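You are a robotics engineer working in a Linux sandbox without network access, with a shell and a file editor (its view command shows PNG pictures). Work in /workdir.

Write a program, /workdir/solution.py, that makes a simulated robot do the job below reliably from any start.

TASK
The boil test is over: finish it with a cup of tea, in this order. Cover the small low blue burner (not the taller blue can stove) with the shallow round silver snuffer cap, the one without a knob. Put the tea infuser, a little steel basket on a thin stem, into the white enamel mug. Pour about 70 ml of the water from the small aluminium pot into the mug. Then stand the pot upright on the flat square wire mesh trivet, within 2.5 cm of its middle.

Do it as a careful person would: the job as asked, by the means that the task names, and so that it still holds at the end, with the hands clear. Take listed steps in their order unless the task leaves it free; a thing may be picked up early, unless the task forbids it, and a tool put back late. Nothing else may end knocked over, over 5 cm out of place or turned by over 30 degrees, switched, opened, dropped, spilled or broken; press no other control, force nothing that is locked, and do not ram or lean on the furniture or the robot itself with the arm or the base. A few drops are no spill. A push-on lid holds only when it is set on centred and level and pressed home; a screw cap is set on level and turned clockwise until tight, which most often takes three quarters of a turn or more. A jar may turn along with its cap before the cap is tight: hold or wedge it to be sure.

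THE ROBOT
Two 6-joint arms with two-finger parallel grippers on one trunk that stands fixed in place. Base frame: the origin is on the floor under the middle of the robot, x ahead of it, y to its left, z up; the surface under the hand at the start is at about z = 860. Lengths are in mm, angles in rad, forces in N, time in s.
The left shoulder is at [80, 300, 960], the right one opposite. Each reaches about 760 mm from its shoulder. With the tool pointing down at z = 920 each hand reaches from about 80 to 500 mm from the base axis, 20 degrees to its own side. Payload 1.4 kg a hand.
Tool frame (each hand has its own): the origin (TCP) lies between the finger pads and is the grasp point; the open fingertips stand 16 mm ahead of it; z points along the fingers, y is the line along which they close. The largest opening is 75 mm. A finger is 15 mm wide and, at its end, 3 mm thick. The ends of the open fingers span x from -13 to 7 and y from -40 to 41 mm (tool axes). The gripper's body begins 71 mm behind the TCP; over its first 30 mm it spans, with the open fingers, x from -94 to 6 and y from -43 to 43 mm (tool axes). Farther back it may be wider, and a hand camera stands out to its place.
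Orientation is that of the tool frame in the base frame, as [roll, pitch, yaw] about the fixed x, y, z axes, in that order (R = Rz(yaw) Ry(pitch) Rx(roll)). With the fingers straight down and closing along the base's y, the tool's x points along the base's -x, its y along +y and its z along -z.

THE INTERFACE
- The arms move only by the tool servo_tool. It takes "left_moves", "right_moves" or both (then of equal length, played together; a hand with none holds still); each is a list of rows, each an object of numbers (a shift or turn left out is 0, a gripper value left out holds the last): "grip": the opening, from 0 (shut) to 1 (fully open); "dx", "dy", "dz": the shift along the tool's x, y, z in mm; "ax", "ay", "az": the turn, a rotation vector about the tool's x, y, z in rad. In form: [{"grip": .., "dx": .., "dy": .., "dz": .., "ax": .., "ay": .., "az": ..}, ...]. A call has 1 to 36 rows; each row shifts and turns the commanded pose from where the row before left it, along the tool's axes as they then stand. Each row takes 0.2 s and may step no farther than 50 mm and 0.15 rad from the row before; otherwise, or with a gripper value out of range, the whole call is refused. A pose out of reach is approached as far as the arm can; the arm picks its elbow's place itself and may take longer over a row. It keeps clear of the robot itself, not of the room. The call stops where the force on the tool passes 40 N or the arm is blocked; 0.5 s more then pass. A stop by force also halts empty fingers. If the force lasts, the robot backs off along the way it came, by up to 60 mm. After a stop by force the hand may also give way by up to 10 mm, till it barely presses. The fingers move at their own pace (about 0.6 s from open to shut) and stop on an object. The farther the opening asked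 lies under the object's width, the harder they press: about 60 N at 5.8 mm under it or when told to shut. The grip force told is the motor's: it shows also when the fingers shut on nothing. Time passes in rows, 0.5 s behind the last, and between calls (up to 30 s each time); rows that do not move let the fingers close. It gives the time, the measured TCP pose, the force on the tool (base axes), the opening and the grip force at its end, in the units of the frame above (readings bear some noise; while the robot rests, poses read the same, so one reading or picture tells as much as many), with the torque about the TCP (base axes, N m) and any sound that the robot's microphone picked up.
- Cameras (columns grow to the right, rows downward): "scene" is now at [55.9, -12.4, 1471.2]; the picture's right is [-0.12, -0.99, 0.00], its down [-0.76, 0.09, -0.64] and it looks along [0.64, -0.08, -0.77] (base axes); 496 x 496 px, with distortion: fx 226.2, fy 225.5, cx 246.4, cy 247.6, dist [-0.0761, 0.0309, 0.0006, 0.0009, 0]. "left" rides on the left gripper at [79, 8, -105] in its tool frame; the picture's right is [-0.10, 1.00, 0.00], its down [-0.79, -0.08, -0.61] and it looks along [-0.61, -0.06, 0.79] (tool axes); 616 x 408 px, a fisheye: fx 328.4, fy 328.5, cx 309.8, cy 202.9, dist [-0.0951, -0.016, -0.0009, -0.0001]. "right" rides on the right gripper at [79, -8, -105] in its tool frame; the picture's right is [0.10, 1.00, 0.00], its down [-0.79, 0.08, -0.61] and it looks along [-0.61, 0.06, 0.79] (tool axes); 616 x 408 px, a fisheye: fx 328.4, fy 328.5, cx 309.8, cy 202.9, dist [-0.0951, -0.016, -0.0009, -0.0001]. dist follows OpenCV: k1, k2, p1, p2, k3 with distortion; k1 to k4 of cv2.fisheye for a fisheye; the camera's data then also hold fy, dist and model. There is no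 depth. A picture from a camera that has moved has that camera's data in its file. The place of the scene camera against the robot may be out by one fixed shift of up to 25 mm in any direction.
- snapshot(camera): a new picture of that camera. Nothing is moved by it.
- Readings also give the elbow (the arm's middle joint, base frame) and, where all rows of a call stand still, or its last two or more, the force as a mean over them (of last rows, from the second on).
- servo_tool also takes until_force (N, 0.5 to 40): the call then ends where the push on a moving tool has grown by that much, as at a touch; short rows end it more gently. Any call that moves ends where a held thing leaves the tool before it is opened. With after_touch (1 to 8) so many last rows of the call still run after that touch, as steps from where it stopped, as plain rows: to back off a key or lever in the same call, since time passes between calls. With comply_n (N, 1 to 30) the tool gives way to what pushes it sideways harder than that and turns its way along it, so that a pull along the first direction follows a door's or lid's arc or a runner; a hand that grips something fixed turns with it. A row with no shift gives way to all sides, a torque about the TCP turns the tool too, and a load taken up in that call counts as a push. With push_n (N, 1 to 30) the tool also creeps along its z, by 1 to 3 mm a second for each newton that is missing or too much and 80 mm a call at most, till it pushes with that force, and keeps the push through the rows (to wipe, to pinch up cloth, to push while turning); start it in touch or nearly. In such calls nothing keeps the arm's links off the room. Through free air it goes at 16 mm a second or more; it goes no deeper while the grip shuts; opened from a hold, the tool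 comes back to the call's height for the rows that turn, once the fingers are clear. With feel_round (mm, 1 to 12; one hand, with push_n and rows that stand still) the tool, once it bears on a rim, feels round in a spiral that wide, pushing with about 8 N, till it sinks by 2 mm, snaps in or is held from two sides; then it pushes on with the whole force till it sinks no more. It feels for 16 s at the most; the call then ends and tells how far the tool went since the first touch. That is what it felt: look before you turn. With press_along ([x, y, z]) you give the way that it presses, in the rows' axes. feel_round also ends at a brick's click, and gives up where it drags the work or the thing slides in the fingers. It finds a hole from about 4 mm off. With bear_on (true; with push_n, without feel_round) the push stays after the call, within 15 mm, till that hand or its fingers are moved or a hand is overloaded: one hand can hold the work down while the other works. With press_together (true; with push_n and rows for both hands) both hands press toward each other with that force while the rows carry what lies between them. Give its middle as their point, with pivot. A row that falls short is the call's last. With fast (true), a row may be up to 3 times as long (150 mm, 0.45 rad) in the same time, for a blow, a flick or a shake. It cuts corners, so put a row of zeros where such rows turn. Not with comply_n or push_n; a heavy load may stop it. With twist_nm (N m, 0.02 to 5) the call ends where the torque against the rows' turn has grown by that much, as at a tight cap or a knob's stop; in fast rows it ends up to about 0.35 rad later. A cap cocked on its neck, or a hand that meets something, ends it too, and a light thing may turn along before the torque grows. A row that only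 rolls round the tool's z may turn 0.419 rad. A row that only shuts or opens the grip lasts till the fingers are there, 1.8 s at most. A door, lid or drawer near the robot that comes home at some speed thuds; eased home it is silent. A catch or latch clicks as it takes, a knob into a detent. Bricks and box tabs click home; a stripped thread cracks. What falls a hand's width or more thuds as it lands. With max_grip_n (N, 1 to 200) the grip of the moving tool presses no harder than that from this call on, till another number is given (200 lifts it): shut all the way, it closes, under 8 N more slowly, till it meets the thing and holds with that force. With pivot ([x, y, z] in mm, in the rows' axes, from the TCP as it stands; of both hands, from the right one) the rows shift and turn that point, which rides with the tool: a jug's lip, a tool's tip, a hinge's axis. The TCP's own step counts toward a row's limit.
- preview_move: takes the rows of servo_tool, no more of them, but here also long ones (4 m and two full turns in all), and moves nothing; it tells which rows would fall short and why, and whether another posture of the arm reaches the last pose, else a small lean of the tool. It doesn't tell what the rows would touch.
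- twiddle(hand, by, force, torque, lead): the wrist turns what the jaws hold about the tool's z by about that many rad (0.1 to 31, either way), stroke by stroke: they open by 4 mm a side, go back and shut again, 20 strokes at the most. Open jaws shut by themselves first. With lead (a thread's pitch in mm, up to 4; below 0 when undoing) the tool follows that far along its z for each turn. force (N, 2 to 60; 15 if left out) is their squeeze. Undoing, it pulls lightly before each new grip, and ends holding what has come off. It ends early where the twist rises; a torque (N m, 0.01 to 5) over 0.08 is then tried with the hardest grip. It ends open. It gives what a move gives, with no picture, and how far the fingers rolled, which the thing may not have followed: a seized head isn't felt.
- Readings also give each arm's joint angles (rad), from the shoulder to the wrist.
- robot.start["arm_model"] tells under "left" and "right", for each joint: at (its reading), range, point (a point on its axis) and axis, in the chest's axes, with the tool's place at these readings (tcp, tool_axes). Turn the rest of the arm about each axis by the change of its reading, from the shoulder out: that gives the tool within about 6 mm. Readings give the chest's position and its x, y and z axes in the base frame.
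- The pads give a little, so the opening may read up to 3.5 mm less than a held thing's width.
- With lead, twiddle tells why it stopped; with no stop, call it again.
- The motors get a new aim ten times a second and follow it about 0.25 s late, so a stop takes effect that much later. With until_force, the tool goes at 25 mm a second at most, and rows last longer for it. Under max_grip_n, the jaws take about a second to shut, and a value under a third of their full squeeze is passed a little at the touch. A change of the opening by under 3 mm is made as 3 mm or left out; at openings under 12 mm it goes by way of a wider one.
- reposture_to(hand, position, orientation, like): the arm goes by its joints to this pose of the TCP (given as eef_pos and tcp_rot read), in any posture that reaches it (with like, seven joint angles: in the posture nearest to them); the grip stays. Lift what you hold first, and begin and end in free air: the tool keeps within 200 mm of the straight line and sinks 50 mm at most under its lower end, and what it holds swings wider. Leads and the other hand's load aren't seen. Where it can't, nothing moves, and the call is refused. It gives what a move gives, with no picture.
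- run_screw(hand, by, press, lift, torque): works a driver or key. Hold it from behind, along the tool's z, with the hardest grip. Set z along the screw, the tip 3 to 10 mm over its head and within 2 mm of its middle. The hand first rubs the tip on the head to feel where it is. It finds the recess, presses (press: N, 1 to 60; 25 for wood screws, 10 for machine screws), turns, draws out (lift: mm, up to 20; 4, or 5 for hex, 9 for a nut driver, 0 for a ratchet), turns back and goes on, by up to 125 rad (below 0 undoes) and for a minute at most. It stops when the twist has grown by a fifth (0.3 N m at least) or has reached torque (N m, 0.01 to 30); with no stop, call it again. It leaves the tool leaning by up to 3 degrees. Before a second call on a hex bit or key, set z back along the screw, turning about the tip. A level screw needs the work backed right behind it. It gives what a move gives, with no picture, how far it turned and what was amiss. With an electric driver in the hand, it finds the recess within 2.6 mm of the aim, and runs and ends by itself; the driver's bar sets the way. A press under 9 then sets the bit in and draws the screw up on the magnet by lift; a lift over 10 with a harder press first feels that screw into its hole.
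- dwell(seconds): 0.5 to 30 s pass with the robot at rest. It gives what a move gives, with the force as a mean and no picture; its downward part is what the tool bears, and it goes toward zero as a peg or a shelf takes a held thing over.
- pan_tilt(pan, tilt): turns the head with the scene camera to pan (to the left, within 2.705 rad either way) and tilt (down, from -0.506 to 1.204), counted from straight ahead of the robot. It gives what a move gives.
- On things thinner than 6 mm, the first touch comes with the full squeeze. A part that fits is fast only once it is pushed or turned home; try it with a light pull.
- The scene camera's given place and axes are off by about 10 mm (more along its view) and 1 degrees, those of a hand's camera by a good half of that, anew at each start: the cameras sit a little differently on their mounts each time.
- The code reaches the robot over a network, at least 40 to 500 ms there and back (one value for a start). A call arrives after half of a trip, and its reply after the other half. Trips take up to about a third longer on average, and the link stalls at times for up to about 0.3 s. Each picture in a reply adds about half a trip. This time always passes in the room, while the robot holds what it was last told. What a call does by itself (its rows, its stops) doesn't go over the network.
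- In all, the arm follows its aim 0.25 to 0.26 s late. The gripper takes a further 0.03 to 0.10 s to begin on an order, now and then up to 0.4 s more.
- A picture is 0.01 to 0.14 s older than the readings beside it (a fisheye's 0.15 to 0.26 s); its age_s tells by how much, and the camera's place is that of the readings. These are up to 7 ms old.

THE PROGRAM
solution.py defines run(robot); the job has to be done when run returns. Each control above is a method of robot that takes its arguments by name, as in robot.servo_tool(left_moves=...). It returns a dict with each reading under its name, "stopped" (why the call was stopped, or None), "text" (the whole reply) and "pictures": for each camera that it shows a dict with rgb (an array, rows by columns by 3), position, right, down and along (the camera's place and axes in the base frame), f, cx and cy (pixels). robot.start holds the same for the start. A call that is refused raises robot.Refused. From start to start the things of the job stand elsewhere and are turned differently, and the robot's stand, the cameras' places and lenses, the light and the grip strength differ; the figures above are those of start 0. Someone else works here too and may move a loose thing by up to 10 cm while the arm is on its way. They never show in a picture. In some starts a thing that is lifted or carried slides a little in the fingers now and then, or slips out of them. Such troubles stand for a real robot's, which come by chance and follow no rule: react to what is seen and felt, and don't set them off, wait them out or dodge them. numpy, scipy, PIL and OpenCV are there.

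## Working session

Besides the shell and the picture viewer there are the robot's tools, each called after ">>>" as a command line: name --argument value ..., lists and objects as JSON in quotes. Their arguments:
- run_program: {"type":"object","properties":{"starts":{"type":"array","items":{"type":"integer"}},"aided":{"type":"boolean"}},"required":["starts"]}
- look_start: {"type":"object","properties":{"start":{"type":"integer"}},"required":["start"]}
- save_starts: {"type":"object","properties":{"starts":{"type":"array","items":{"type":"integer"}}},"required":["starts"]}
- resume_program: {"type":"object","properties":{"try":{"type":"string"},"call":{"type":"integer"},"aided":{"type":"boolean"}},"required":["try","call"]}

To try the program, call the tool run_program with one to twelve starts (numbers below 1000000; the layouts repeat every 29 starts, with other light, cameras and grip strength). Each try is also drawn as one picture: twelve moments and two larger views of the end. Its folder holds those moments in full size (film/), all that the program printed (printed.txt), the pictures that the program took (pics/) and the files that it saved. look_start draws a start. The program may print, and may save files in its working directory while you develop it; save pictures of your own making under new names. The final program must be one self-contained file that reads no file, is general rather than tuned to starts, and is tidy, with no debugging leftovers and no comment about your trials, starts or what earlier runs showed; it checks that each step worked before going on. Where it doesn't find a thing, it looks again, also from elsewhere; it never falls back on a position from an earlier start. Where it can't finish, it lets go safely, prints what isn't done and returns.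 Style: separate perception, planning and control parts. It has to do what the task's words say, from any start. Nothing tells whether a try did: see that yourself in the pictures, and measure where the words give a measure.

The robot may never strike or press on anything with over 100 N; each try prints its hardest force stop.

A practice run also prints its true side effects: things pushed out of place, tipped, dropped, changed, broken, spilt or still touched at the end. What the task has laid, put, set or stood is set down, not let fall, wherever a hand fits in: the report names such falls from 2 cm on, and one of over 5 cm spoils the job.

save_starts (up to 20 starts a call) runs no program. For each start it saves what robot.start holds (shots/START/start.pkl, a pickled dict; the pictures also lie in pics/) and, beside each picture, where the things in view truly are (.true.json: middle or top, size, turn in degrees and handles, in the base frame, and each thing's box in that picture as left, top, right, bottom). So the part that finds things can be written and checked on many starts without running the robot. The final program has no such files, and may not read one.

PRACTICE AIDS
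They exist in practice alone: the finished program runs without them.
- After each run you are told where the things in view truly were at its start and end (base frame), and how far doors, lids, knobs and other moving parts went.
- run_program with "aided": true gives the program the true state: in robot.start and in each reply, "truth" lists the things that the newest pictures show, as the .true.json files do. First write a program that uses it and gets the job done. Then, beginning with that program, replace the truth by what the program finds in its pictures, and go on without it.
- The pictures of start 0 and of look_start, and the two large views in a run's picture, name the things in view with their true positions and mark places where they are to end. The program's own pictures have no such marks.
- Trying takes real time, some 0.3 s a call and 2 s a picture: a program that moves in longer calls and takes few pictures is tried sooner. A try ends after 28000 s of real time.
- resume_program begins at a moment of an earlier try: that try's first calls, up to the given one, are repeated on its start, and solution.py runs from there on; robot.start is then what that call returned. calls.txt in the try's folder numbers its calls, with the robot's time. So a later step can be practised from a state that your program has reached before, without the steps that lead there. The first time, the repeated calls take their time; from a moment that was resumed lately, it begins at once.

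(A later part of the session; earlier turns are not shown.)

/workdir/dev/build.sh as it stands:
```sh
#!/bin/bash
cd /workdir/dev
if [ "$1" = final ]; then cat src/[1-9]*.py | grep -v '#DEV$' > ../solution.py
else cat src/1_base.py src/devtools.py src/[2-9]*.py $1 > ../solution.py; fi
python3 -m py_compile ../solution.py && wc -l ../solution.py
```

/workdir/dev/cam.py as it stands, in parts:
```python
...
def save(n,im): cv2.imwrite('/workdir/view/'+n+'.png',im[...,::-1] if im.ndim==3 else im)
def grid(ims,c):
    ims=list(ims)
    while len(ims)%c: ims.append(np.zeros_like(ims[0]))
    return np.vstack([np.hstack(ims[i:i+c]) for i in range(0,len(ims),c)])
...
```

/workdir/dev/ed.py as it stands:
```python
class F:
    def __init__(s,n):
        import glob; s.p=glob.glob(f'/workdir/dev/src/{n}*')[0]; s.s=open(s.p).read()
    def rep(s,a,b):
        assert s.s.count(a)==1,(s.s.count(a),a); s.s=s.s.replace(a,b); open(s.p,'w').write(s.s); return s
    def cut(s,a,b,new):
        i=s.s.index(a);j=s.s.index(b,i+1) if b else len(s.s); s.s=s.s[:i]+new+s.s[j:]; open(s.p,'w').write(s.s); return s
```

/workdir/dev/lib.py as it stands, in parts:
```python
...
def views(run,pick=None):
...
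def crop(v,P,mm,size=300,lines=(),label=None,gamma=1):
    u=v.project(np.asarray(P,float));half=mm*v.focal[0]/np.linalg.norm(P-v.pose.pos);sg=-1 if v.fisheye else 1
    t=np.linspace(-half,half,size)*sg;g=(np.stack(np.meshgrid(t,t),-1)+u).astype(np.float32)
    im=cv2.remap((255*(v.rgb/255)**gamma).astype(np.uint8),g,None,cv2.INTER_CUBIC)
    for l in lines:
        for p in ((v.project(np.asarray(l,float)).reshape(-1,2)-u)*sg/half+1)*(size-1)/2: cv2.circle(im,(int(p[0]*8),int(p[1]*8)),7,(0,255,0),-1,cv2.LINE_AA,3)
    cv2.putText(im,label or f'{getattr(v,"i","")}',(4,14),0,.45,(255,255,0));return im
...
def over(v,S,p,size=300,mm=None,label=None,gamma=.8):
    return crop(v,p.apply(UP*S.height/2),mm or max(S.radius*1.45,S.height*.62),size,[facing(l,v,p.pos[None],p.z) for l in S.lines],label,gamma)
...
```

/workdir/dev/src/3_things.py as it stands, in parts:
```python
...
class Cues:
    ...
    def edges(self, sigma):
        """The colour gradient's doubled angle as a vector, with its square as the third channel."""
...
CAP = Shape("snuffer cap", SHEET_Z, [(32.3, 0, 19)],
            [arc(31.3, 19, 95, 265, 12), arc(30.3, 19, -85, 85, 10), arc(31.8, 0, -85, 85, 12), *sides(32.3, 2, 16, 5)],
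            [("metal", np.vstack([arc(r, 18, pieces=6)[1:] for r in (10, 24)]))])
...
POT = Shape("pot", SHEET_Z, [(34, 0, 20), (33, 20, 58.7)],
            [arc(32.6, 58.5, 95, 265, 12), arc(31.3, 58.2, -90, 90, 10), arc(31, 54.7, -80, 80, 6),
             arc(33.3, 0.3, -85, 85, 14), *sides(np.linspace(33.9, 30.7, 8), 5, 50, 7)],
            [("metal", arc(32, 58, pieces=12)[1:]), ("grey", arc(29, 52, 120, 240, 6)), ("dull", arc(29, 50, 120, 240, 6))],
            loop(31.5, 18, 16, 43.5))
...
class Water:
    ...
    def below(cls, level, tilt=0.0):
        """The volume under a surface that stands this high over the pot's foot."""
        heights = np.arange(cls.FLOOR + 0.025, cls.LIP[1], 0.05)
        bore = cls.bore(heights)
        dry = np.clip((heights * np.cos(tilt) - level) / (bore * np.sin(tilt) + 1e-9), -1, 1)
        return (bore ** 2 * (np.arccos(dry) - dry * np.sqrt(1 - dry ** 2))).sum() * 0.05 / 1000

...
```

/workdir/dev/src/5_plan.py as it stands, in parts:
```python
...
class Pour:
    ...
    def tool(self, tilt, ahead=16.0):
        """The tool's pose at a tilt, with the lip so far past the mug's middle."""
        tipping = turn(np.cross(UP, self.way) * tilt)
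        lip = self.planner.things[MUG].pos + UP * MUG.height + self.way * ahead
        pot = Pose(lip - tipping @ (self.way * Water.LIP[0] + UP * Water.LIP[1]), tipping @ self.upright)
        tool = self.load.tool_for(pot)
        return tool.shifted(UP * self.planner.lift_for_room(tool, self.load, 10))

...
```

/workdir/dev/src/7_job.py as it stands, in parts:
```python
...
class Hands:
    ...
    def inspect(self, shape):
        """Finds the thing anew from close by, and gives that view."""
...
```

```bash
cd /workdir/dev; cat src/7_job.py
```

```text
# ======================================================================================
# Control: looking, picking and placing
# ======================================================================================

class Hands:
    """The two arms at the bench; one works while the other waits at its side."""

    # Poses of the left hand (x, y, z, lean, swing, roll; angles in degrees); those of the right one are mirrored.
    PARK = (300, 430, 1060, 8, 0, 0)
    OVER_BARE_WOOD = [(400, 320, 1030, 0, 0, 0), (330, 240, 1030, 0, 30, 0), (300, 120, 1040, 0, 0, 0)]
    OVERVIEWS = [(350, 170, 1080, 2, 0, 0), (440, 20, 1030, 15, 20, -20)]
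    FAR_VIEWS = [(590, 130, 1080, 30, -15, 15), (480, 250, 1140, 35, -20, 0), (560, 60, 1020, 35, 10, 10)]
    HANDLE_FORCE = 60

    def __init__(self, robot):
        self.robot, self.world = robot, World()
        self.bench = BenchMap(dict(scene=np.r_[[14.0] * 3, [0.7 * DEG] * 3],
                                   left=Kinematics.ERROR_SPREADS, right=Kinematics.ERROR_SPREADS))
        chest = np.array(robot.start["chest position"])
        self.arms = {side: Arm(robot, ArmModel(side, Kinematics(robot.start["arm_model"][side], chest), self.bench))
                     for side in ("left", "right")}
        self.arm = self.arms["left"]
        self.first_hold = None  # how the load sat in the fingers when they shut
        self.rest = None        # where it is stood if something goes wrong

    @property
    def planner(self):
        return Planner(self.arm.model, self.world.at, [self.arm.load.shape] if self.arm.load else [])

    def planners(self):
        return [Planner(arm.model, self.world.at) for arm in self.arms.values()]

    # ---- moving

    def travel(self, pose):
        self.arm.sag = np.zeros(6)
        self.arm.follow(self.planner.swing(self.arm.pose, pose))

    def go(self, station):
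        x, y, z, lean, swing, roll = station
        sign = self.arm.sign
        self.travel(self.arm.model.easy_pose(np.array([x, y * sign, z]), lean * DEG, swing * sign * DEG, roll * sign * DEG))

    def use(self, side):
        if side != self.arm.side:
            self.go(self.PARK)
            self.arm = self.arms[side]

    def route_to(self, pose):
        route = self.planner.route(self.arm.pose, pose, self.arm.load)
        if route is None:
            raise Setback(f"there is no clear way for the {self.arm.load.shape.name}")
        return route

    def carry(self, route):
        self.arm.follow(route, 85)
        self.check_grip()

    # ---- looking

    def prepare(self):
        """Learns where the cameras and hands truly are, and finds the things."""
        for side in self.arms:
            self.use(side)
            self.arm.follow([self.arm.model.easy_pose(self.arm.pose.pos + UP * rise) for rise in range(20, 130, 20)], 80)
            found = []
            for station in self.OVER_BARE_WOOD:
                self.go(station)
                found.append(find_mount(self.arm.picture(), self.arm.read, self.arm.gap))
                print("mount", side, round(found[-1][0], 2), found[-1][1].pos)  #DEV
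                if found[-1][0] > 0.85:
                    break
            self.arm.model.mount = max(found, key=lambda one: one[0])[1]
        self.use("left")
        self.bench.add(self.bench.balance(View("scene", self.robot.snapshot(camera="scene")["pictures"]["scene"])))
        DEV.view(self.bench.tops[0].view)  #DEV
        views = self.survey(self.OVERVIEWS + self.FAR_VIEWS)
        for side in self.arms: print("belief", side, (self.bench.belief[side][0][:19] / DEG).round(2))  #DEV
        for shape in (MUG, POT, BURNER, CAP, INFUSER, TRIVET):
            if not self.world.search(shape, views):
                self.search(shape)
        self.bench.note_clutter(self.world.at)

    def located_view(self):
        view = self.arm.look()
        ok = self.bench.locate(view)  #DEV
        print(f" v{len(DEV.views) - 1}", self.arm.side, ok, *view.info)  #DEV
        return view  #DEV
        self.bench.locate(view)
        return view

    def survey(self, stations):
        views = []
        for side, station in product(sorted(self.arms, key=self.arm.side.__ne__), stations):
            self.use(side)
            self.go(station)
            views.append(self.located_view())
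        return views

    def search(self, shape):
        for stations in (self.OVERVIEWS, self.OVER_BARE_WOOD + self.FAR_VIEWS[1:]):
            if self.world.search(shape, self.survey(stations)):
                return
        raise Trouble(f"the {shape.name} isn't to be seen")

    def observe(self, view):
        """Brings the things' places up to date; gives those that the view shows."""
        held = self.arm.load and self.arm.load.shape
        seen = [shape for shape in self.world.loose()
                if shape is not held and self.world.track(shape, view, near=160 if held else 300)]
        print(f"  v{len(DEV.views) - 1}", " | ".join(DEV.tracks)); DEV.tracks.clear()  #DEV
        return seen

    def close_view(self, shape, **angles):
        """A view from above of the thing's place, by the nearer hand that can take one; None if neither can."""
        place = self.world.at[shape].apply(UP * shape.height / 2)
        for planner in sorted(self.planners(), key=lambda one: apart(one.model.kin.base, place) - 120 * (one.model is self.arm.model)):
            pose = planner.viewpoint(place, np.hypot(shape.radius, shape.height / 2), **angles)
            if pose:
                self.use(planner.model.side)
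                self.travel(pose)
                return self.located_view()
        return None

    def inspect(self, shape):
        """Finds the thing anew from close by, and gives that view."""
        for _ in range(4):
            supposed = self.world.at[shape]
            view = self.close_view(shape)
            if view is None:
                raise Trouble(f"the {shape.name} is too far away")
            if shape not in self.observe(view):
                self.search(shape)
            elif apart(self.world.at[shape].pos, supposed.pos) < 15:
                self.world.doubtful.discard(shape)
                return view
        raise Trouble(f"the {shape.name} can't be made out")

    def glance(self):
        self.go(self.OVERVIEWS[0])
        self.observe(self.arm.look())

    # ---- handling

    def check_grip(self):
        if all(abs(self.arm.gap - width) > 6 for width in GRASP_STYLES[self.arm.load.shape].widths):
            raise Setback(f"the {self.arm.load.shape.name} isn't in the hand")

    def check_load(self):
        """Measures how the load sits in the fingers; gives the view."""
        arm, shape = self.arm, self.arm.load.shape
        view = arm.look()
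        self.check_grip()
        supposed = arm.pose @ arm.load.pose
        fit, seen = shape.pinpoint(view.whole(), supposed, hinge=arm.pose.R[:, 1])
        print(f"  v{len(DEV.views) - 1} load {fit:.2f} gap {arm.gap}", ((seen - supposed).reshape(2, 3) @ arm.pose.R / [[1], [DEG]]).round(1).ravel()[:5], DEV.cmp(shape, seen))  #DEV
        if fit > World.SEEN:
            arm.load = Load(shape, arm.pose.inverse() @ seen)
        self.world.at[shape] = arm.pose @ arm.load.pose
        return view

    def check_hold(self):
        """A load that has slid down to the fingertips mustn't go high; it is to be stood nearby and taken anew."""
        load = self.arm.load
        if load.held_at > max(self.first_hold.held_at + 7, load.shape.height - 6):
            self.rest = self.planner.refuge(load, self.rest)
            raise Setback(f"the {load.shape.name} has slid in the fingers")

    def confirm(self, target):
        """Measures the load and what is under it in one view."""
        view, supposed = self.check_load(), self.world.at[target]
        fit, seen = target.pinpoint(self.world.unhidden(view, target), supposed)
        print(f"  confirm {fit:.2f}", seen.pos - supposed.pos, DEV.cmp(target, seen))  #DEV
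        if fit < World.SEEN or np.linalg.norm(seen.pos - supposed.pos) > 16:
            self.world.doubtful.add(target)
            raise Setback(f"the {target.name} isn't under the {self.arm.load.shape.name}")
        return seen

    def pick(self, shape, planner, tool):
        self.use(planner.model.side)
        arm, supposed = self.arm, self.world.at[shape]
        print(f"pick {shape.name} c{DEV.calls} {arm.side} lean {np.arccos(-tool.z[2]) / DEG:.0f} swing {wrap(bearing(tool.z) - planner.model.outward(tool.pos)) / DEG:.0f}", DEV.plan)  #DEV
        ready = planner.backed_off(tool)
        self.travel(ready)
        arm.arrive(ready, within=3)
        view = arm.look()
        fit, seen = shape.pinpoint(view, supposed)
        print(f"  v{len(DEV.views) - 1} ready {fit:.2f}", seen.pos - supposed.pos, DEV.cmp(shape, seen))  #DEV
        if fit < World.SEEN or np.linalg.norm(seen.pos - supposed.pos) > 11:
            self.observe(view)
            raise Setback(f"the {shape.name} isn't where it was")
        tool = tool.shifted(seen.pos - supposed.pos)
        arm.arrive(tool.shifted(-22 * tool.z))
        arm.arrive(tool)
        by_handle = apart(tool.pos, seen.pos) > shape.radius
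        arm.grip(0, self.HANDLE_FORCE if by_handle else GRASP_STYLES[shape].force)
        print("  shut", arm.gap, (arm.pose - tool)[:3], "lag", (arm.command - arm.read)[:3], DEV.cmp(shape, seen))  #DEV
        held = arm.pose.inverse() @ seen
        arm.load = self.first_hold = Load(shape, Pose(held.pos * [1, 0, 1], held.R))
        self.rest = seen
        self.check_grip()
        arm.settle(planner.drawn_in(tool.shifted(15 * UP)) or tool, within=4)

    def lookout(self, route, view, target):
        """How many poses along a route to halt for a look: close to the target, where it shows past the load."""
        arm, place = self.arm, self.world.at[target]
        view = view.without(*arm.load.shape.outlines(view, arm.pose @ arm.load.pose))
        gaps = np.array([apart(tool.pos, place.pos) for tool in route]) - target.radius - arm.load.shape.radius
        sights = np.array([target.in_sight(view, arm.pose @ tool.inverse() @ place) for tool in route])
        worth = (gaps > 30) * (0.2 + (sights > 0.65) * np.minimum(sights, 0.85) - np.abs(gaps - 60) / 1000)
        return np.r_[0, worth].argmax()

    def bring_to(self, target, pose_at_target):
        """Carries the load to a pose that depends on the target's place, following the target if it is moved."""
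        view = self.check_load()
        for _ in range(4):
            supposed, route = self.world.at[target], self.route_to(pose_at_target())
            halt = self.lookout(route, view, target)
            print("  route", halt, len(route))  #DEV
            for leg in filter(None, (route[:halt], route[halt:])):
                if target is MUG:
                    self.check_hold()
                self.carry(leg)
                self.arm.settle(leg[-1], within=3)
                view = self.check_load()
                if target not in self.observe(view) and self.world.in_sight(target, view) > 0.7:
                    raise Setback(f"the {target.name} isn't where it was")
                if apart(self.world.at[target].pos, supposed.pos) > 10:
                    break
            else:
                return
        raise Setback(f"the {target.name} doesn't stay in its place")

    def over(self, foot):
        planner, arm = self.planner, self.arm
        for margin in EASY + TIGHT + [LEAST]:
            above = planner.first_with_route(arm.pose, planner.over(arm.load, foot, margin), arm.load)
            if above:
                return above
        raise Setback(f"the {arm.load.shape.name} can't be set down there as it is held")

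    def lower(self, foot):
        """Lowers the load, as it is turned, till it stands at the place under it."""
        arm = self.arm
        upright = turn(UP * bearing((arm.pose @ arm.load.pose).R[:, 0]))
        tool = self.planner.standing(arm.load, Pose(foot, upright), TIGHT[-1])
        descent = GRASP_STYLES[arm.load.shape].descent
        for height in (descent - 8, 10):
            arm.arrive(tool.shifted(UP * height), speed=40)
        arm.settle(tool.shifted(-UP), tries=4, speed=25)
        print("  down", (arm.pose - tool)[:3], "lag", (arm.command - arm.read)[:3])  #DEV

    def release(self, floor):
        arm = self.arm
        self.world.at[arm.load.shape] = (arm.pose @ arm.load.pose).levelled(floor)
        arm.load = None
        arm.follow([arm.pose])
        arm.grip(arm.gap + 15)
        arm.follow([self.planner.backed_off(arm.pose) or arm.pose], 50)
        arm.grip(OPENING)

    def put_down(self, foot):
        self.check_load()
        self.carry(self.route_to(self.over(foot)))
        self.check_load()
        self.lower(foot)
        self.release(foot[2])

    def level(self):
        """Turns a tipped load upright."""
        arm = self.arm
        axis = (arm.pose @ arm.load.pose).z
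        if axis[2] < np.cos(15 * DEG):
            arm.follow([arm.pose + np.r_[18 * UP, unit(np.cross(axis, UP)) * np.arccos(axis[2])]], 110)

    def let_go(self):
        """Stands what the hand still holds on the bench."""
        arm, load = self.arm, self.arm.load
        if load:
            self.world.doubtful.add(load.shape)
            arm.play([arm.command] * 3)
            if arm.holding:
                self.level()
                tool = load.tool_for(self.rest)
                if apart(arm.pose.pos, tool.pos) > 10:
                    arm.follow(self.planner.route(arm.pose, tool, load) or self.planner.high_route(arm.pose, tool, load), 60)
                arm.settle(tool, tries=3)
            self.release(load.shape.floor)
        elif arm.gap < OPENING - 3:
            arm.grip(OPENING)

    def take(self, shape, goals, also_movable=()):
        """Picks a thing up so that it can be taken to a goal; where that is hard, first makes it easier to get at."""
        for moves_left in (2, 1, 0):
            self.inspect(shape)
            taken, choice, foot = plan_taking(self.planners(), shape, goals, [*also_movable, shape] if moves_left else [])
            if foot is not None: print("shift", taken.name, foot)  #DEV
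            self.pick(taken, *choice)
            if foot is None:
                return
            self.put_down(foot)


# ======================================================================================
# Control: the job
# ======================================================================================

class Job:
    """Each step does its work and then checks it; one that hasn't worked raises Setback and is begun again."""

    WANTED, TOO_LITTLE = 70.0, 54.0
    TRIES = 8
    CAP_SEAT, MUG_FLOOR = 8.0, 3.5
    # The hand's swing and roll, in degrees, for looking into the pot.
    POT_VIEWS = [(0, 0), (35, -90), (-35, 90), (0, 90), (0, -90), (20, 0), (-20, 0), (18, -90), (-18, 90)]

    def __init__(self, robot):
        self.hands = Hands(robot)
        self.world, self.at = self.hands.world, self.hands.world.at
        self.poured, self.before_pour = 0.0, None

    def attempt(self, step):
        for tries_left in reversed(range(self.TRIES)):
            try:
                self.hands.let_go()
                for shape in filter(self.world.doubtful.__contains__, self.world.loose()):
                    self.hands.inspect(shape)
                return step()
            except Setback as setback:
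                print("SETBACK", DEV.calls, setback)  #DEV
                if not tries_left:
                    raise

    def snuff(self):
        def seat():
            return self.at[BURNER].pos + UP * self.CAP_SEAT

        hands = self.hands
        hands.take(CAP, goals_at(seat()), also_movable=[INFUSER])
        hands.bring_to(BURNER, lambda: hands.over(seat()))
        burner = hands.confirm(BURNER)
        self.at[BURNER] = burner.levelled(BURNER.floor)
        hands.lower(burner.pos + UP * self.CAP_SEAT)
        hands.release(seat()[2])
        uncovered = self.world.track(BURNER, hands.inspect(CAP), sight=0)
        print("  END", self.at[CAP].pos - self.at[BURNER].pos, DEV.tracks.pop(), DEV.say("cap"), DEV.say("burner"))  #DEV
        if uncovered or apart(self.at[CAP].pos, self.at[BURNER].pos) > 20:
            raise Setback("the cap isn't on the burner")
        self.world.join(BURNER, CAP)

    def infuse(self):
        def seat():
            return self.at[MUG].pos + UP * self.MUG_FLOOR + out_of_stream

        hands = self.hands
        hands.glance()
        pouring = choose_grasp(hands.planners(), POT, self.can_serve(75 * DEG), EASY)
        out_of_stream = -14 * heading((pouring[0] if pouring else hands.arms["right"]).model.outward(self.at[MUG].pos))
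        hands.take(INFUSER, goals_at(seat()))
        hands.bring_to(MUG, lambda: hands.over(seat()))
        hands.lower(seat())
        hands.release(seat()[2])
        view = hands.inspect(MUG)
        fit, seen = STEM.find([view], self.at[MUG].pos + UP * self.MUG_FLOOR, MUG.radius - INFUSER.radius)
        print(f"  END {fit:.2f}", DEV.say("infuser"), DEV.say("mug"))  #DEV
        if fit < World.SEEN:
            raise Setback("the infuser isn't in the mug")
        self.at[INFUSER] = seen
        self.world.join(INFUSER, MUG)

    def trivet_top(self):
        return self.at[TRIVET].pos + UP * TRIVET.height

    def can_serve(self, tilt):
        """The goals for a pot that is first to be tipped so far over the mug."""
        def goals(planner, load, margin):
            ends = list(islice(planner.over(load, self.trivet_top(), margin), 2))
            return ends if ends and (not tilt or any(planner.pours(load, tilt, margin.reach))) else []
        return goals

    def measure_pot(self):
        """The volume in the pot, or None if no two views agree on it; also finds its handle, and the trivet.

        A flat view gives the level best, but it takes a steep one to see the little that is left after a pour.
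        """
        full = self.before_pour is None and not self.poured
        steepest = (37 if full else 55) * DEG
        views, volumes, agreeing = [self.hands.inspect(POT)], [], []
        for view in filter(None, (self.hands.close_view(POT, swing=swing * DEG, roll=roll * DEG, steepest=steepest)
                                  for swing, roll in self.POT_VIEWS)):
            views.append(view)
            if full:
                self.at[POT] = POT.with_handle(views, self.at[POT])
            volumes += filter(None, [Water.measure(view, POT.pinpoint(view, self.at[POT])[1])])
            agreeing = [(one + other) / 2 for one, other in combinations(volumes, 2) if abs(one - other) < 5]
            if len(volumes) > 2 and agreeing:
                break
        print("  water", len(views) - 1, np.round(volumes), end="")  #DEV
        print(" handle", round(bearing(self.at[POT].R[:, 0]) / DEG) - 120, DEV.say("pot"))  #DEV
        on_trivet = apart(self.at[POT].pos, self.at[TRIVET].pos) < TRIVET.radius
        if on_trivet and not self.world.track(TRIVET, views[0], sight=0):
            raise Setback("the trivet isn't under the pot")
        if on_trivet: print("  END", DEV.tracks.pop(), self.at[POT].pos - self.at[TRIVET].pos, DEV.say("trivet"))  #DEV
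        return max(agreeing, default=None)

    def pour(self, volume, last_tilt):
        def best():
            plan = next((one for spare in (18, LEAST.reach) for one in hands.planner.pours(arm.load, last_tilt, spare)), None)
            if plan is None:
                raise Setback("the pot can't be poured as it is held")
            return plan

        hands, arm = self.hands, self.hands.arm
        first_tilt = Water.tilt_keeping(volume, head=-4)
        hands.bring_to(MUG, lambda: best().tool(0))
        hands.check_hold()
        plan = best()
        print(f"pour c{DEV.calls} {first_tilt / DEG:.1f} {last_tilt / DEG:.1f} way {bearing(plan.way) / DEG:.0f} hand {bearing(plan.tool(0).z) / DEG:.0f} cost {DEV.pour_cost}")  #DEV
        DEV.way = plan.way  #DEV
        hands.carry(hands.route_to(plan.tool(0)))
        arm.follow([plan.tool(tilt) for tilt in np.linspace(0, first_tilt, 6)], 60)
        arm.settle(plan.tool(first_tilt))
        things = {**self.at, MUG: hands.confirm(MUG)}
        hands.check_hold()
        plan = Pour(Planner(arm.model, things, [POT]), arm.load, plan.upright, plan.way)
        arm.settle(plan.tool(first_tilt))
        self.before_pour = volume
        arm.play([arm.aim(tool) for tool in plan.stroke(first_tilt, last_tilt)], fast=True)
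        hands.level()

    def serve(self):
        """Pours what is still missing and stands the pot on the trivet, till both are seen to be done."""
        hands = self.hands
        for _ in range(4):
            volume = self.measure_pot()
            if self.before_pour is not None:
                self.poured = self.WANTED if volume is None else self.poured + self.before_pour - volume
                print("  POURED", self.poured)  #DEV
                self.before_pour = None
            enough = self.poured > self.TOO_LITTLE
            if enough and apart(self.at[POT].pos, self.at[TRIVET].pos) < 16:
                DEV.tag = "after"; hands.travel(hands.planner.viewpoint(self.at[MUG].pos - DEV.way * 50, 90) or hands.arm.pose); hands.arm.look()  #DEV
                return
            if not enough and volume is None:
                raise Setback("the water in the pot can't be made out")
            tilt = 0 if enough else Water.tilt_keeping(volume + self.poured - self.WANTED)
            hands.take(POT, self.can_serve(tilt))
            if tilt:
                self.pour(volume, tilt)
            hands.bring_to(TRIVET, lambda: hands.over(self.trivet_top()))
            hands.lower(self.trivet_top())
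            hands.release(self.trivet_top()[2])
        raise Trouble(f"{self.poured:.0f} ml are poured")


def run(robot):
    job = Job(robot)
    DEV.job = job  #DEV
    steps = [("find the things", job.hands.prepare), ("cover the burner", job.snuff),
             ("put the infuser into the mug", job.infuse), ("pour the water and stand the pot on the trivet", job.serve)]
    try:
        while steps:
            DEV.tag = steps[0][0][:5]; print("==", steps[0][0], DEV.calls, DEV.t)  #DEV
            job.attempt(steps[0][1])
            steps.pop(0)
    except (Trouble, robot.Refused) as trouble:
        print(f"Not done: {'; '.join(name for name, _ in steps)} ({trouble})")
    for _ in range(3):
        try:
            job.hands.let_go()
            return job.hands.go(Hands.PARK)
        except (Trouble, robot.Refused) as trouble:
            print(f"The hands aren't clear yet ({trouble})")
_run = run  #DEV
def run(robot): DEV.run(_run, robot)  #DEV
```

```bash
cd /workdir/dev; cp -r src old/src_046; python3 - <<'E'
from ed import F
F(1).rep("from scipy.signal import find_peaks\n","")
F(3).rep("""        edges = find_peaks(step, height=max(0.31, 0.55 * step.max()), prominence=0.1)[0]
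        return cls.below(heights[4 + edges[-1]]) if len(edges) else None
""","""        heights = heights[4:-4]
        edge = heights[(step > 0.45 * step.max()) & (heights < heights[step.argmax()] + 7)]
        return cls.below(edge[-1] - 1.5) if step.max() > 0.28 else None
""")
F(7).rep("""        views, volumes, agreeing = [self.hands.inspect(POT)], [], []""","""        views, volumes, agreed = [self.hands.inspect(POT)], [], False""")
F(7).rep("""            agreeing = [(one + other) / 2 for one, other in combinations(volumes, 2) if abs(one - other) < 5]
            if len(volumes) > 2 and agreeing:""","""            agreed = sum(abs(volume - np.median(volumes)) < 4 for volume in volumes) > 1
            if len(volumes) > 2 and agreed:""")
F(7).rep("return max(agreeing, default=None)","return float(np.median(volumes)) if agreed else None")
F(1).rep("from itertools import combinations, islice, product","from itertools import islice, product")
E
grep -n combinations src/*; ./build.sh; cat t31.py; cat lib.py
```

```text
1988 ../solution.py
from lib import *
D=pickle.load(open('/tmp/prof.pkl','rb'))
def flank(h,s,fr,off,least=.26):
    if s.max()<least: return None
    i=s.argmax();k=np.flatnonzero((s>fr*s.max())&(h<h[i]+7))[-1]
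    return Water.below(h[k]-off)
for fr,off in((.35,1.9),(.5,1.6),(.65,1.3)):
  sd={0:[],1:[]};bias={0:[],1:[]};sd0={0:[],1:[]}
  for run,o in D:
    a=[v for v,_,_ in o if v];b=[x for x in(flank(h,s,fr,off) for _,h,s in o) if x]
    if len(a)>1 and len(b)>1: k=int(np.median(a)>50);sd[k].append(np.std(b,ddof=1));sd0[k].append(np.std(a,ddof=1));bias[k].append(np.median(b)-np.mean(sorted(a)[-2:]))
    if fr==.5: print(run[:3],run[9:],*np.round(a).astype(int),'|',*np.round(b).astype(int),end='  ;  ')
  print('\n',fr,[(np.mean(sd0[k]).round(1),np.mean(sd[k]).round(1),np.median(bias[k]).round(1)) for k in(0,1)])
import glob,os,sys,json,pickle,time
os.environ['OMP_NUM_THREADS']='1';os.environ['OPENBLAS_NUM_THREADS']='1'
for _f in ['/workdir/dev/src/1_base.py','/workdir/dev/src/devtools.py']+sorted(glob.glob('/workdir/dev/src/[2-9]*.py')):
    exec(compile(open(_f).read(),_f,'exec'))
from cam import save,grid,start,truth
def views(run,pick=None):
    out=[];B=BenchMap({})
    for i,d in enumerate(pickle.load(open(sorted(glob.glob(f'/workdir/runs/{run}'))[0]+'/views.pkl','rb'))):
        if pick and not pick(i,d) and d['camera'] in B.wood: continue
        v=View.__new__(View);v.__dict__.update(d);v.i=i
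        v.photo=Photo(cv2.imdecode(d['rgb'],1));v.clear=np.unpackbits(d['clear']).reshape(v.rgb.shape[:2]).astype(np.float32)
        for k in('pose','read','mount','tool','held'):
            if d.get(k):setattr(v,k,Pose(*d[k]))
        B.balance(v)
        if not pick or pick(i,d): out.append(v)
    return out
def show(v,s=1):
    im=v.rgb.astype(np.uint8)
    im=im[::-1,::-1] if v.fisheye else cv2.resize(im[140:340,100:400],(616,408),interpolation=cv2.INTER_CUBIC)
    im=cv2.resize(im,None,fx=s,fy=s,interpolation=cv2.INTER_AREA)
    cv2.putText(im,f'{v.i} {v.tag}',(4,14),0,.5,(0,255,0));return im
def crop(v,P,mm,size=300,lines=(),label=None,gamma=1):
    u=v.project(np.asarray(P,float));half=mm*v.focal[0]/np.linalg.norm(P-v.pose.pos);sg=-1 if v.fisheye else 1
    t=np.linspace(-half,half,size)*sg;g=(np.stack(np.meshgrid(t,t),-1)+u).astype(np.float32)
    im=cv2.remap((255*(v.rgb/255)**gamma).astype(np.uint8),g,None,cv2.INTER_CUBIC)
    for l in lines:
        for p in ((v.project(np.asarray(l,float)).reshape(-1,2)-u)*sg/half+1)*(size-1)/2: cv2.circle(im,(int(p[0]*8),int(p[1]*8)),7,(0,255,0),-1,cv2.LINE_AA,3)
    cv2.putText(im,label or f'{getattr(v,"i","")}',(4,14),0,.45,(255,255,0));return im
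SH=dict(cap=CAP,burner=BURNER,pot=POT,mug=MUG,infuser=INFUSER,trivet=TRIVET)
def foot(t,n):
    c=np.array([*t['centre'][:2],SH[n].floor if n in SH else 860.])
    if n=='mug':c-=16*heading(t['yaw']*DEG)
    if n=='pot':c-=5*heading((t['yaw']+90)*DEG)
    return c
def over(v,S,p,size=300,mm=None,label=None,gamma=.8):
    return crop(v,p.apply(UP*S.height/2),mm or max(S.radius*1.45,S.height*.62),size,[facing(l,v,p.pos[None],p.z) for l in S.lines],label,gamma)
BY={S.name:S for S in SH.values()}
def upright(v,P,mm,size=320,lines=(),label='',stretch=True):
    f=unit(P-v.pose.pos);r=unit(np.cross(f,UP));d=np.cross(f,r);t=np.linspace(-mm,mm,size)
    G=P+t[None,:,None]*r+t[:,None,None]*d
    im=cv2.remap(v.rgb,v.project(G).astype(np.float32),None,cv2.INTER_CUBIC)
    if stretch: c=im[size//4:-size//4,size//4:-size//4];lo,hi=np.percentile(c,[.5,99.5]);im=(im-lo)/(hi-lo)*215+20
    im=np.clip(im,0,255).astype(np.uint8)
    for l in lines:
        q=np.asarray(l).reshape(-1,3)-v.pose.pos;q=q/(q@f)[:,None]*np.linalg.norm(P-v.pose.pos)
        for x,y in zip(q@r,q@d): cv2.circle(im,(int((x/mm+1)*(size-1)*4),int((y/mm+1)*(size-1)*4)),6,(0,255,0),-1,cv2.LINE_AA,3)
    cv2.putText(im,label,(4,14),0,.45,(255,255,0));return im
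BY[STEM.name]=STEM
```

>>> run_program --starts '[48,49,50,52]'

```text
start 48: the program ran to its end; ended at 499 s after 249 calls; force stops 0; side effects: none; picture: runs/047_start48/film.png
truly, at the start (base frame, mm): silver snuffer cap middle [624.0, 100.0, 871.0], turned -115.0 degrees; small blue burner middle [621.0, -18.0, 873.0], turned -91.0 degrees; steel tea infuser middle [514.0, 172.0, 912.0], turned 93.0 degrees; enamel mug middle [441.0, -284.0, 900.0], turned 117.0 degrees; aluminium pot middle [723.0, -111.0, 891.0], turned -100.0 degrees; mesh trivet top top [495.0, -20.0, 862.0], turned -90.0 degrees; green long lighter middle [619.0, 413.0, 870.0], turned -86.0 degrees; square mesh trivet middle [495.0, -20.0, 861.0], turned -90.0 degrees; stopwatch start button middle [717.0, 442.0, 878.0], slid to -0.0 (shut 0.0, open 2.0); aluminium pot lid middle [745.0, 355.0, 870.0], turned -90.0 degrees; stopwatch reset button middle [722.0, 465.0, 878.0], slid to -0.0 (shut 0.0, open 2.0); scale power button middle [669.0, -232.0, 876.0], slid to -0.0 (shut 0.0, open 2.0); grey stopwatch middle [735.0, 450.0, 868.0], turned -102.0 degrees; scale tare button middle [693.0, -315.0, 876.0], slid to -0.0 (shut 0.0, open 2.0); small measuring cup middle [795.0, 255.0, 880.0], turned -70.0 degrees; teaspoon middle [605.0, -550.0, 867.0], turned -87.0 degrees
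truly, at the end (base frame, mm): silver snuffer cap middle [601.0, -5.0, 881.0], turned -157.0 degrees; small blue burner middle [606.0, -12.0, 873.0], turned -87.0 degrees; steel tea infuser middle [439.0, -296.0, 916.0], turned 49.0 degrees; enamel mug middle [441.0, -284.0, 900.0], turned 117.0 degrees; aluminium pot middle [502.0, -19.0, 891.0], turned -84.0 degrees; mesh trivet top top [495.0, -20.0, 862.0], turned -90.0 degrees; lighter trigger middle [617.0, 440.0, 881.0], slid to -0.0 (shut 0.0, open 3.0); green long lighter middle [619.0, 413.0, 870.0], turned -86.0 degrees; teaspoon middle [605.0, -550.0, 867.0], turned -87.0 degrees; scale tare button middle [693.0, -315.0, 876.0], slid to -0.0 (shut 0.0, open 2.0)
truly, parts that move: stopwatch start button slides from 0 (shut) to 2 (open) mm: -0 at the start, -0 to -0 on the way, -0 at the end; stopwatch reset button slides from 0 (shut) to 2 (open) mm: -0 at the start, -0 to -0 on the way, -0 at the end; scale power button slides from 0 (shut) to 2 (open) mm: -0 at the start, -0 to -0 on the way, -0 at the end; scale tare button slides from 0 (shut) to 2 (open) mm: -0 at the start, -0 to -0 on the way, -0 at the end; lighter trigger slides from 0 (shut) to 3 (open) mm: -0 at the start, -0 to -0 on the way, -0 at the end

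start 49: the program ran to its end; ended at 542 s after 234 calls; force stops 0; side effects: none; picture: runs/047_start49/film.png
truly, at the start (base frame, mm): silver snuffer cap middle [710.0, 168.0, 871.0], turned 115.0 degrees; small blue burner middle [696.0, 71.0, 873.0], turned 174.0 degrees; steel tea infuser middle [473.0, 160.0, 912.0], turned 150.0 degrees; enamel mug middle [550.0, -205.0, 900.0], turned -154.0 degrees; aluminium pot middle [697.0, -47.0, 891.0], turned 178.0 degrees; mesh trivet top top [545.0, 30.0, 862.0], turned -90.0 degrees; square mesh trivet middle [545.0, 30.0, 861.0], turned -90.0 degrees; lighter trigger middle [667.0, 490.0, 881.0], slid to -0.0 (shut 0.0, open 3.0); green long lighter middle [669.0, 463.0, 870.0], turned -86.0 degrees; scale power button middle [719.0, -182.0, 876.0], slid to -0.0 (shut 0.0, open 2.0); teaspoon middle [655.0, -500.0, 867.0], turned -87.0 degrees; scale tare button middle [743.0, -265.0, 876.0], slid to -0.0 (shut 0.0, open 2.0); white bottle cap middle [790.0, -345.0, 867.0], turned -90.0 degrees; black digital scale middle [786.0, -207.0, 869.0], turned -74.0 degrees; aluminium pot lid middle [795.0, 405.0, 870.0], turned -90.0 degrees; stopwatch start button middle [767.0, 492.0, 878.0], slid to -0.0 (shut 0.0, open 2.0)
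truly, at the end (base frame, mm): silver snuffer cap middle [698.0, 71.0, 879.0], turned 107.0 degrees; small blue burner middle [696.0, 71.0, 873.0], turned 174.0 degrees; steel tea infuser middle [545.0, -202.0, 916.0], turned 113.0 degrees; enamel mug middle [550.0, -205.0, 900.0], turned -154.0 degrees; aluminium pot middle [548.0, 24.0, 891.0], turned -145.0 degrees; mesh trivet top top [545.0, 30.0, 862.0], turned -90.0 degrees; teaspoon middle [655.0, -500.0, 867.0], turned -87.0 degrees; lighter trigger middle [667.0, 490.0, 881.0], slid to -0.0 (shut 0.0, open 3.0); green long lighter middle [669.0, 463.0, 870.0], turned -86.0 degrees
truly, parts that move: lighter trigger slides from 0 (shut) to 3 (open) mm: -0 at the start, -0 to -0 on the way, -0 at the end; scale power button slides from 0 (shut) to 2 (open) mm: -0 at the start, -0 to -0 on the way, -0 at the end; scale tare button slides from 0 (shut) to 2 (open) mm: -0 at the start, -0 to -0 on the way, -0 at the end; stopwatch start button slides from 0 (shut) to 2 (open) mm: -0 at the start, -0 to -0 on the way, -0 at the end; stopwatch reset button slides from 0 (shut) to 2 (open) mm: -0 at the start, -0 to -0 on the way, -0 at the end

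start 50: the program ran to its end; ended at 560 s after 231 calls; force stops 0; side effects: none; picture: runs/047_start50/film.png
truly, at the start (base frame, mm): silver snuffer cap middle [608.0, 112.0, 871.0], turned -24.0 degrees; small blue burner middle [647.0, 26.0, 873.0], turned 22.0 degrees; steel tea infuser middle [441.0, 216.0, 912.0], turned 26.0 degrees; enamel mug middle [480.0, -254.0, 900.0], turned 77.0 degrees; aluminium pot middle [713.0, -103.0, 891.0], turned 1.0 degrees; mesh trivet top top [495.0, -20.0, 862.0], turned -90.0 degrees; lighter trigger middle [617.0, 440.0, 881.0], slid to -0.0 (shut 0.0, open 3.0); green long lighter middle [619.0, 413.0, 870.0], turned -86.0 degrees; square mesh trivet middle [495.0, -20.0, 861.0], turned -90.0 degrees; stopwatch start button middle [717.0, 442.0, 878.0], slid to -0.0 (shut 0.0, open 2.0); aluminium pot lid middle [745.0, 355.0, 870.0], turned -90.0 degrees; stopwatch reset button middle [722.0, 465.0, 878.0], slid to -0.0 (shut 0.0, open 2.0); scale power button middle [669.0, -232.0, 876.0], slid to -0.0 (shut 0.0, open 2.0); grey stopwatch middle [735.0, 450.0, 868.0], turned -102.0 degrees; scale tare button middle [693.0, -315.0, 876.0], slid to -0.0 (shut 0.0, open 2.0); small measuring cup middle [795.0, 255.0, 880.0], turned -70.0 degrees
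truly, at the end (base frame, mm): silver snuffer cap middle [645.0, 27.0, 879.0], turned -29.0 degrees; small blue burner middle [647.0, 26.0, 873.0], turned 22.0 degrees; steel tea infuser middle [469.0, -269.0, 916.0], turned -21.0 degrees; enamel mug middle [481.0, -255.0, 900.0], turned 77.0 degrees; aluminium pot middle [492.0, -17.0, 891.0], turned 35.0 degrees; mesh trivet top top [495.0, -20.0, 862.0], turned -90.0 degrees; lighter trigger middle [617.0, 440.0, 881.0], slid to -0.0 (shut 0.0, open 3.0); green long lighter middle [619.0, 413.0, 870.0], turned -86.0 degrees; teaspoon middle [605.0, -550.0, 867.0], turned -87.0 degrees; scale power button middle [669.0, -232.0, 876.0], slid to -0.0 (shut 0.0, open 2.0)
truly, parts that move: lighter trigger slides from 0 (shut) to 3 (open) mm: -0 at the start, -0 to -0 on the way, -0 at the end; stopwatch start button slides from 0 (shut) to 2 (open) mm: -0 at the start, -0 to -0 on the way, -0 at the end; stopwatch reset button slides from 0 (shut) to 2 (open) mm: -0 at the start, -0 to -0 on the way, -0 at the end; scale power button slides from 0 (shut) to 2 (open) mm: -0 at the start, -0 to -0 on the way, -0 at the end; scale tare button slides from 0 (shut) to 2 (open) mm: -0 at the start, -0 to -0 on the way, -0 at the end

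start 52: the program ran to its end; ended at 457 s after 228 calls; force stops 0; side effects: none; picture: runs/047_start52/film.png
truly, at the start (base frame, mm): silver snuffer cap middle [607.0, 115.0, 871.0], turned -50.0 degrees; small blue burner middle [650.0, -5.0, 873.0], turned -90.0 degrees; steel tea infuser middle [418.0, 184.0, 912.0], turned -64.0 degrees; enamel mug middle [471.0, -236.0, 900.0], turned 56.0 degrees; aluminium pot middle [649.0, -100.0, 891.0], turned 48.0 degrees; mesh trivet top top [495.0, -20.0, 862.0], turned -90.0 degrees; lighter trigger middle [617.0, 440.0, 881.0], slid to -0.0 (shut 0.0, open 3.0); green long lighter middle [619.0, 413.0, 870.0], turned -86.0 degrees; square mesh trivet middle [495.0, -20.0, 861.0], turned -90.0 degrees; stopwatch start button middle [717.0, 442.0, 878.0], slid to -0.0 (shut 0.0, open 2.0); aluminium pot lid middle [745.0, 355.0, 870.0], turned -90.0 degrees; stopwatch reset button middle [722.0, 465.0, 878.0], slid to -0.0 (shut 0.0, open 2.0); scale power button middle [669.0, -232.0, 876.0], slid to -0.0 (shut 0.0, open 2.0); grey stopwatch middle [735.0, 450.0, 868.0], turned -102.0 degrees; scale tare button middle [693.0, -315.0, 876.0], slid to -0.0 (shut 0.0, open 2.0); small measuring cup middle [795.0, 255.0, 880.0], turned -70.0 degrees
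truly, at the end (base frame, mm): silver snuffer cap middle [651.0, -4.0, 879.0], turned -68.0 degrees; small blue burner middle [650.0, -5.0, 873.0], turned -90.0 degrees; steel tea infuser middle [449.0, -250.0, 916.0], turned -110.0 degrees; enamel mug middle [471.0, -236.0, 900.0], turned 56.0 degrees; aluminium pot middle [488.0, -20.0, 891.0], turned 73.0 degrees; mesh trivet top top [495.0, -20.0, 862.0], turned -90.0 degrees; lighter trigger middle [617.0, 440.0, 881.0], slid to -0.0 (shut 0.0, open 3.0); green long lighter middle [619.0, 413.0, 870.0], turned -86.0 degrees; teaspoon middle [605.0, -550.0, 867.0], turned -87.0 degrees; scale tare button middle [693.0, -315.0, 876.0], slid to -0.0 (shut 0.0, open 2.0)
truly, parts that move: lighter trigger slides from 0 (shut) to 3 (open) mm: -0 at the start, -0 to -0 on the way, -0 at the end; stopwatch start button slides from 0 (shut) to 2 (open) mm: -0 at the start, -0 to -0 on the way, -0 at the end; stopwatch reset button slides from 0 (shut) to 2 (open) mm: -0 at the start, -0 to -0 on the way, -0 at the end; scale power button slides from 0 (shut) to 2 (open) mm: -0 at the start, -0 to -0 on the way, -0 at the end; scale tare button slides from 0 (shut) to 2 (open) mm: -0 at the start, -0 to -0 on the way, -0 at the end
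```

```bash
cd /workdir/dev; python3 sm.py 047
```

```text
## 047_start48 search 0.64 0.67 0.79 0.59 0.66 0.77 unlocated 0 mount 0.92 0.96
  cap c46 left l50 s30 (24,24,20) r.73 v15L.53[-17,1,8,0,0] c.85 down[0,0,7] END [-9.15 8.53 8.] bur 0.00
  infuser c109 right l56 s0 (24,24,28) r.58 END 0.75 None None
  w3 [97. 96. 96.] pot c162 right l58 s0 (24,24,20) r.54 pour c192 34.8 77.9 way 55 hand 11 cost 32 c.57 v38L.55[-2,-1,1,0,-5] w5 [33. 29. 44. 38.] END tri 0.76 [0 0] [2.14 1.62 2.] None POURED 60 USE 633 MB 76 s cpu 499 s 249 calls
## 047_start49 search 0.64 0.74 0.81 0.62 0.71 0.75 unlocated 0 mount 0.97 0.97
  cap c46 left l54 s0 (6,9,24) r.77[-7,2,-1] v13L.56[-5,2,6,0,0] v14L.57[4,-1,-5,0,0] c.80 END [1.48 -0.77 8.] bur 0.00
  infuser c94 right l48 s0 (24,24,20) r.76 END 0.68 None None
  w3 [92. 91. 92.] pot c156 right l62 s-25 (24,14,53) r.53 pour c183 36.4 80.8 way 86 hand 31 cost 13 c.73[-2,-4,7] w4 [18. 17. 16.] END tri 0.73 [0 1] [1.17 -0.79 2.] None POURED 74 USE 605 MB 105 s cpu 542 s 234 calls
## 047_start50 search 0.62 0.64 0.82 0.60 0.58 0.80 unlocated 0 mount 0.92 0.97
  cap c46 left l50 s0 (24,24,12) r.61[-5,0,2] c.86 END [1.68 -0.21 8.] bur 0.00
  infuser c94 right l50 s0 (24,24,22) r.70 END 0.74 None None
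  w3 [95. 92. 94.] pot c144 right l56 s-20 (24,24,20) r.65 pour c177 35.6 79.3 way 58 hand 14 cost 40 c.50[2,-3,5] v35L.55[0,0,4,0,-6] w3 [36. 36. 37.] END tri 0.58 [1 0] [-0.79 -0.34 2.] None POURED 57 USE 630 MB 67 s cpu 560 s 231 calls
## 047_start52 search 0.60 0.69 0.79 0.58 0.50 0.82 unlocated 0 mount 0.96 0.95
  cap c46 left l52 s10 (13,24,16) r.67 c.82 END [3.42 -1.96 8.] bur 0.00
  infuser c96 right l42 s0 (24,24,14) r.68 END 0.68 None None
  w3 [99. 101. 95.] pot c147 right l46 s-10 (24,24,2) r.64 v33L.54[-16,3,3,0,-6] pour c176 33.7 76.1 way -68 hand -13 cost 19 v34L.58[17,-2,-4,0,8] c.64 w3 [34. 36. 38.] END tri 0.71 [0 1] [-0.75 -2.59 2.] None POURED 63 USE 631 MB 70 s cpu 457 s 228 calls
```

```bash
cd /workdir/dev; sed -n '/== cover/,/== put/p' ../runs/047_start48/log.txt | cut -c1-170; cat > t32.py <<'E'
from lib import *
V=views('047_start48',lambda i,d:12<=i<=18)
ims=[]
for v in V:
    if v.load: p=v.tool@v.held; ims.append(over(v,CAP,p,400,mm=70))
    else: ims.append(crop(v,np.array([606,-10,875.]),70,400))
save('a',grid(ims,4))
E
python3 t32.py
```

```text
== cover the burner 42 72.7
 v11 right True 908 1465 [-0.3 -1.1 -0.5 -0.4 -0.   0. ] 3
  v11 pot 0.58 [1 0] | snu 0.64 [-4 -2] | inf 0.73 [1 4]
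pick snuffer cap c46 left lean 50 swing 30 (24, 24, 20)
   settle -5.4 [ 0. -0.  0.] 0.2 sag -4.2
  v12 ready 0.73 [2.85 0.52 0.66] 
   settle 0.9 [-1.   1.3 -0.4] 0.2 sag -3.5
   settle [-0.   0.3  0.5] 0.3 sag -3.5
  shut 63.9 [ 0.64 -0.69  0.53] lag [ 0.58  1.25 -4.05] 
   settle 6.3 6.2 [-1.1  0.7  2.1] 0.3 sag 6.5
  v13 load 0.54 gap 63.6 [-0.3 -0.3  0.3  0.   0. ] 
  route 1 21
   settle 3.6 3.1 [-0.9  1.3 -2.4] 0.5 sag 11.8
  v14 load 0.55 gap 63.6 [-0.   0.1 -0.4  0.   0. ] 
  v14 pot 0.35 sight 0.8 wide 0.42 [ 14 -10] | bur 0.82 [ 9 -6]
   settle -18.3 [1.1 0.7 0.2] 0.2 sag -2.8
  v15 load 0.53 gap 63.6 [-16.7   0.6   8.    0.    0. ] 
  v15 bur 0.89 [ 3 -2]
  v16 load 0.51 gap 63.6 [0. 0. 0. 0. 0.] 
  confirm 0.85 [ 0.07 -0.05  2.37] 
   settle 3.3 2.9 3.0 2.8 1.2 [ 0.6 -0.8 -0. ] 0.5 sag 7.7
   settle -6.1 -6.1 -5.6 -5.3 -4.8 -4.5 -4.3 -3.9 [ 0.5 -0.3 -3.9] 0.1 sag -16.0
   settle -10.2 -8.2 -8.4 [ 0.  -0.4 -8.1] 0.9 sag -16.0
  down [-0.01  0.44  7.06] lag [-12.3    4.92 -24.48]
 v17 left True 1024 1722 [ 0.4  0.7 -0.1  0.1 -0.   0. ] 1
  v17 pot 0.70 [2 0] | snu 0.71 [-12  10]
 v18 left True 1036 1492 [-0.  -0.1 -0.2  0.1 -0.  -0.1] 0
  v18 pot 0.69 [-1  0] | snu 0.70 [ 4 -2]
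  END [-9.15  8.53  8.  ] bur 0.00 sight 0.0 wide 0.13 [-14 -14] None None
== put the infuser into the mug 102 196.1
```

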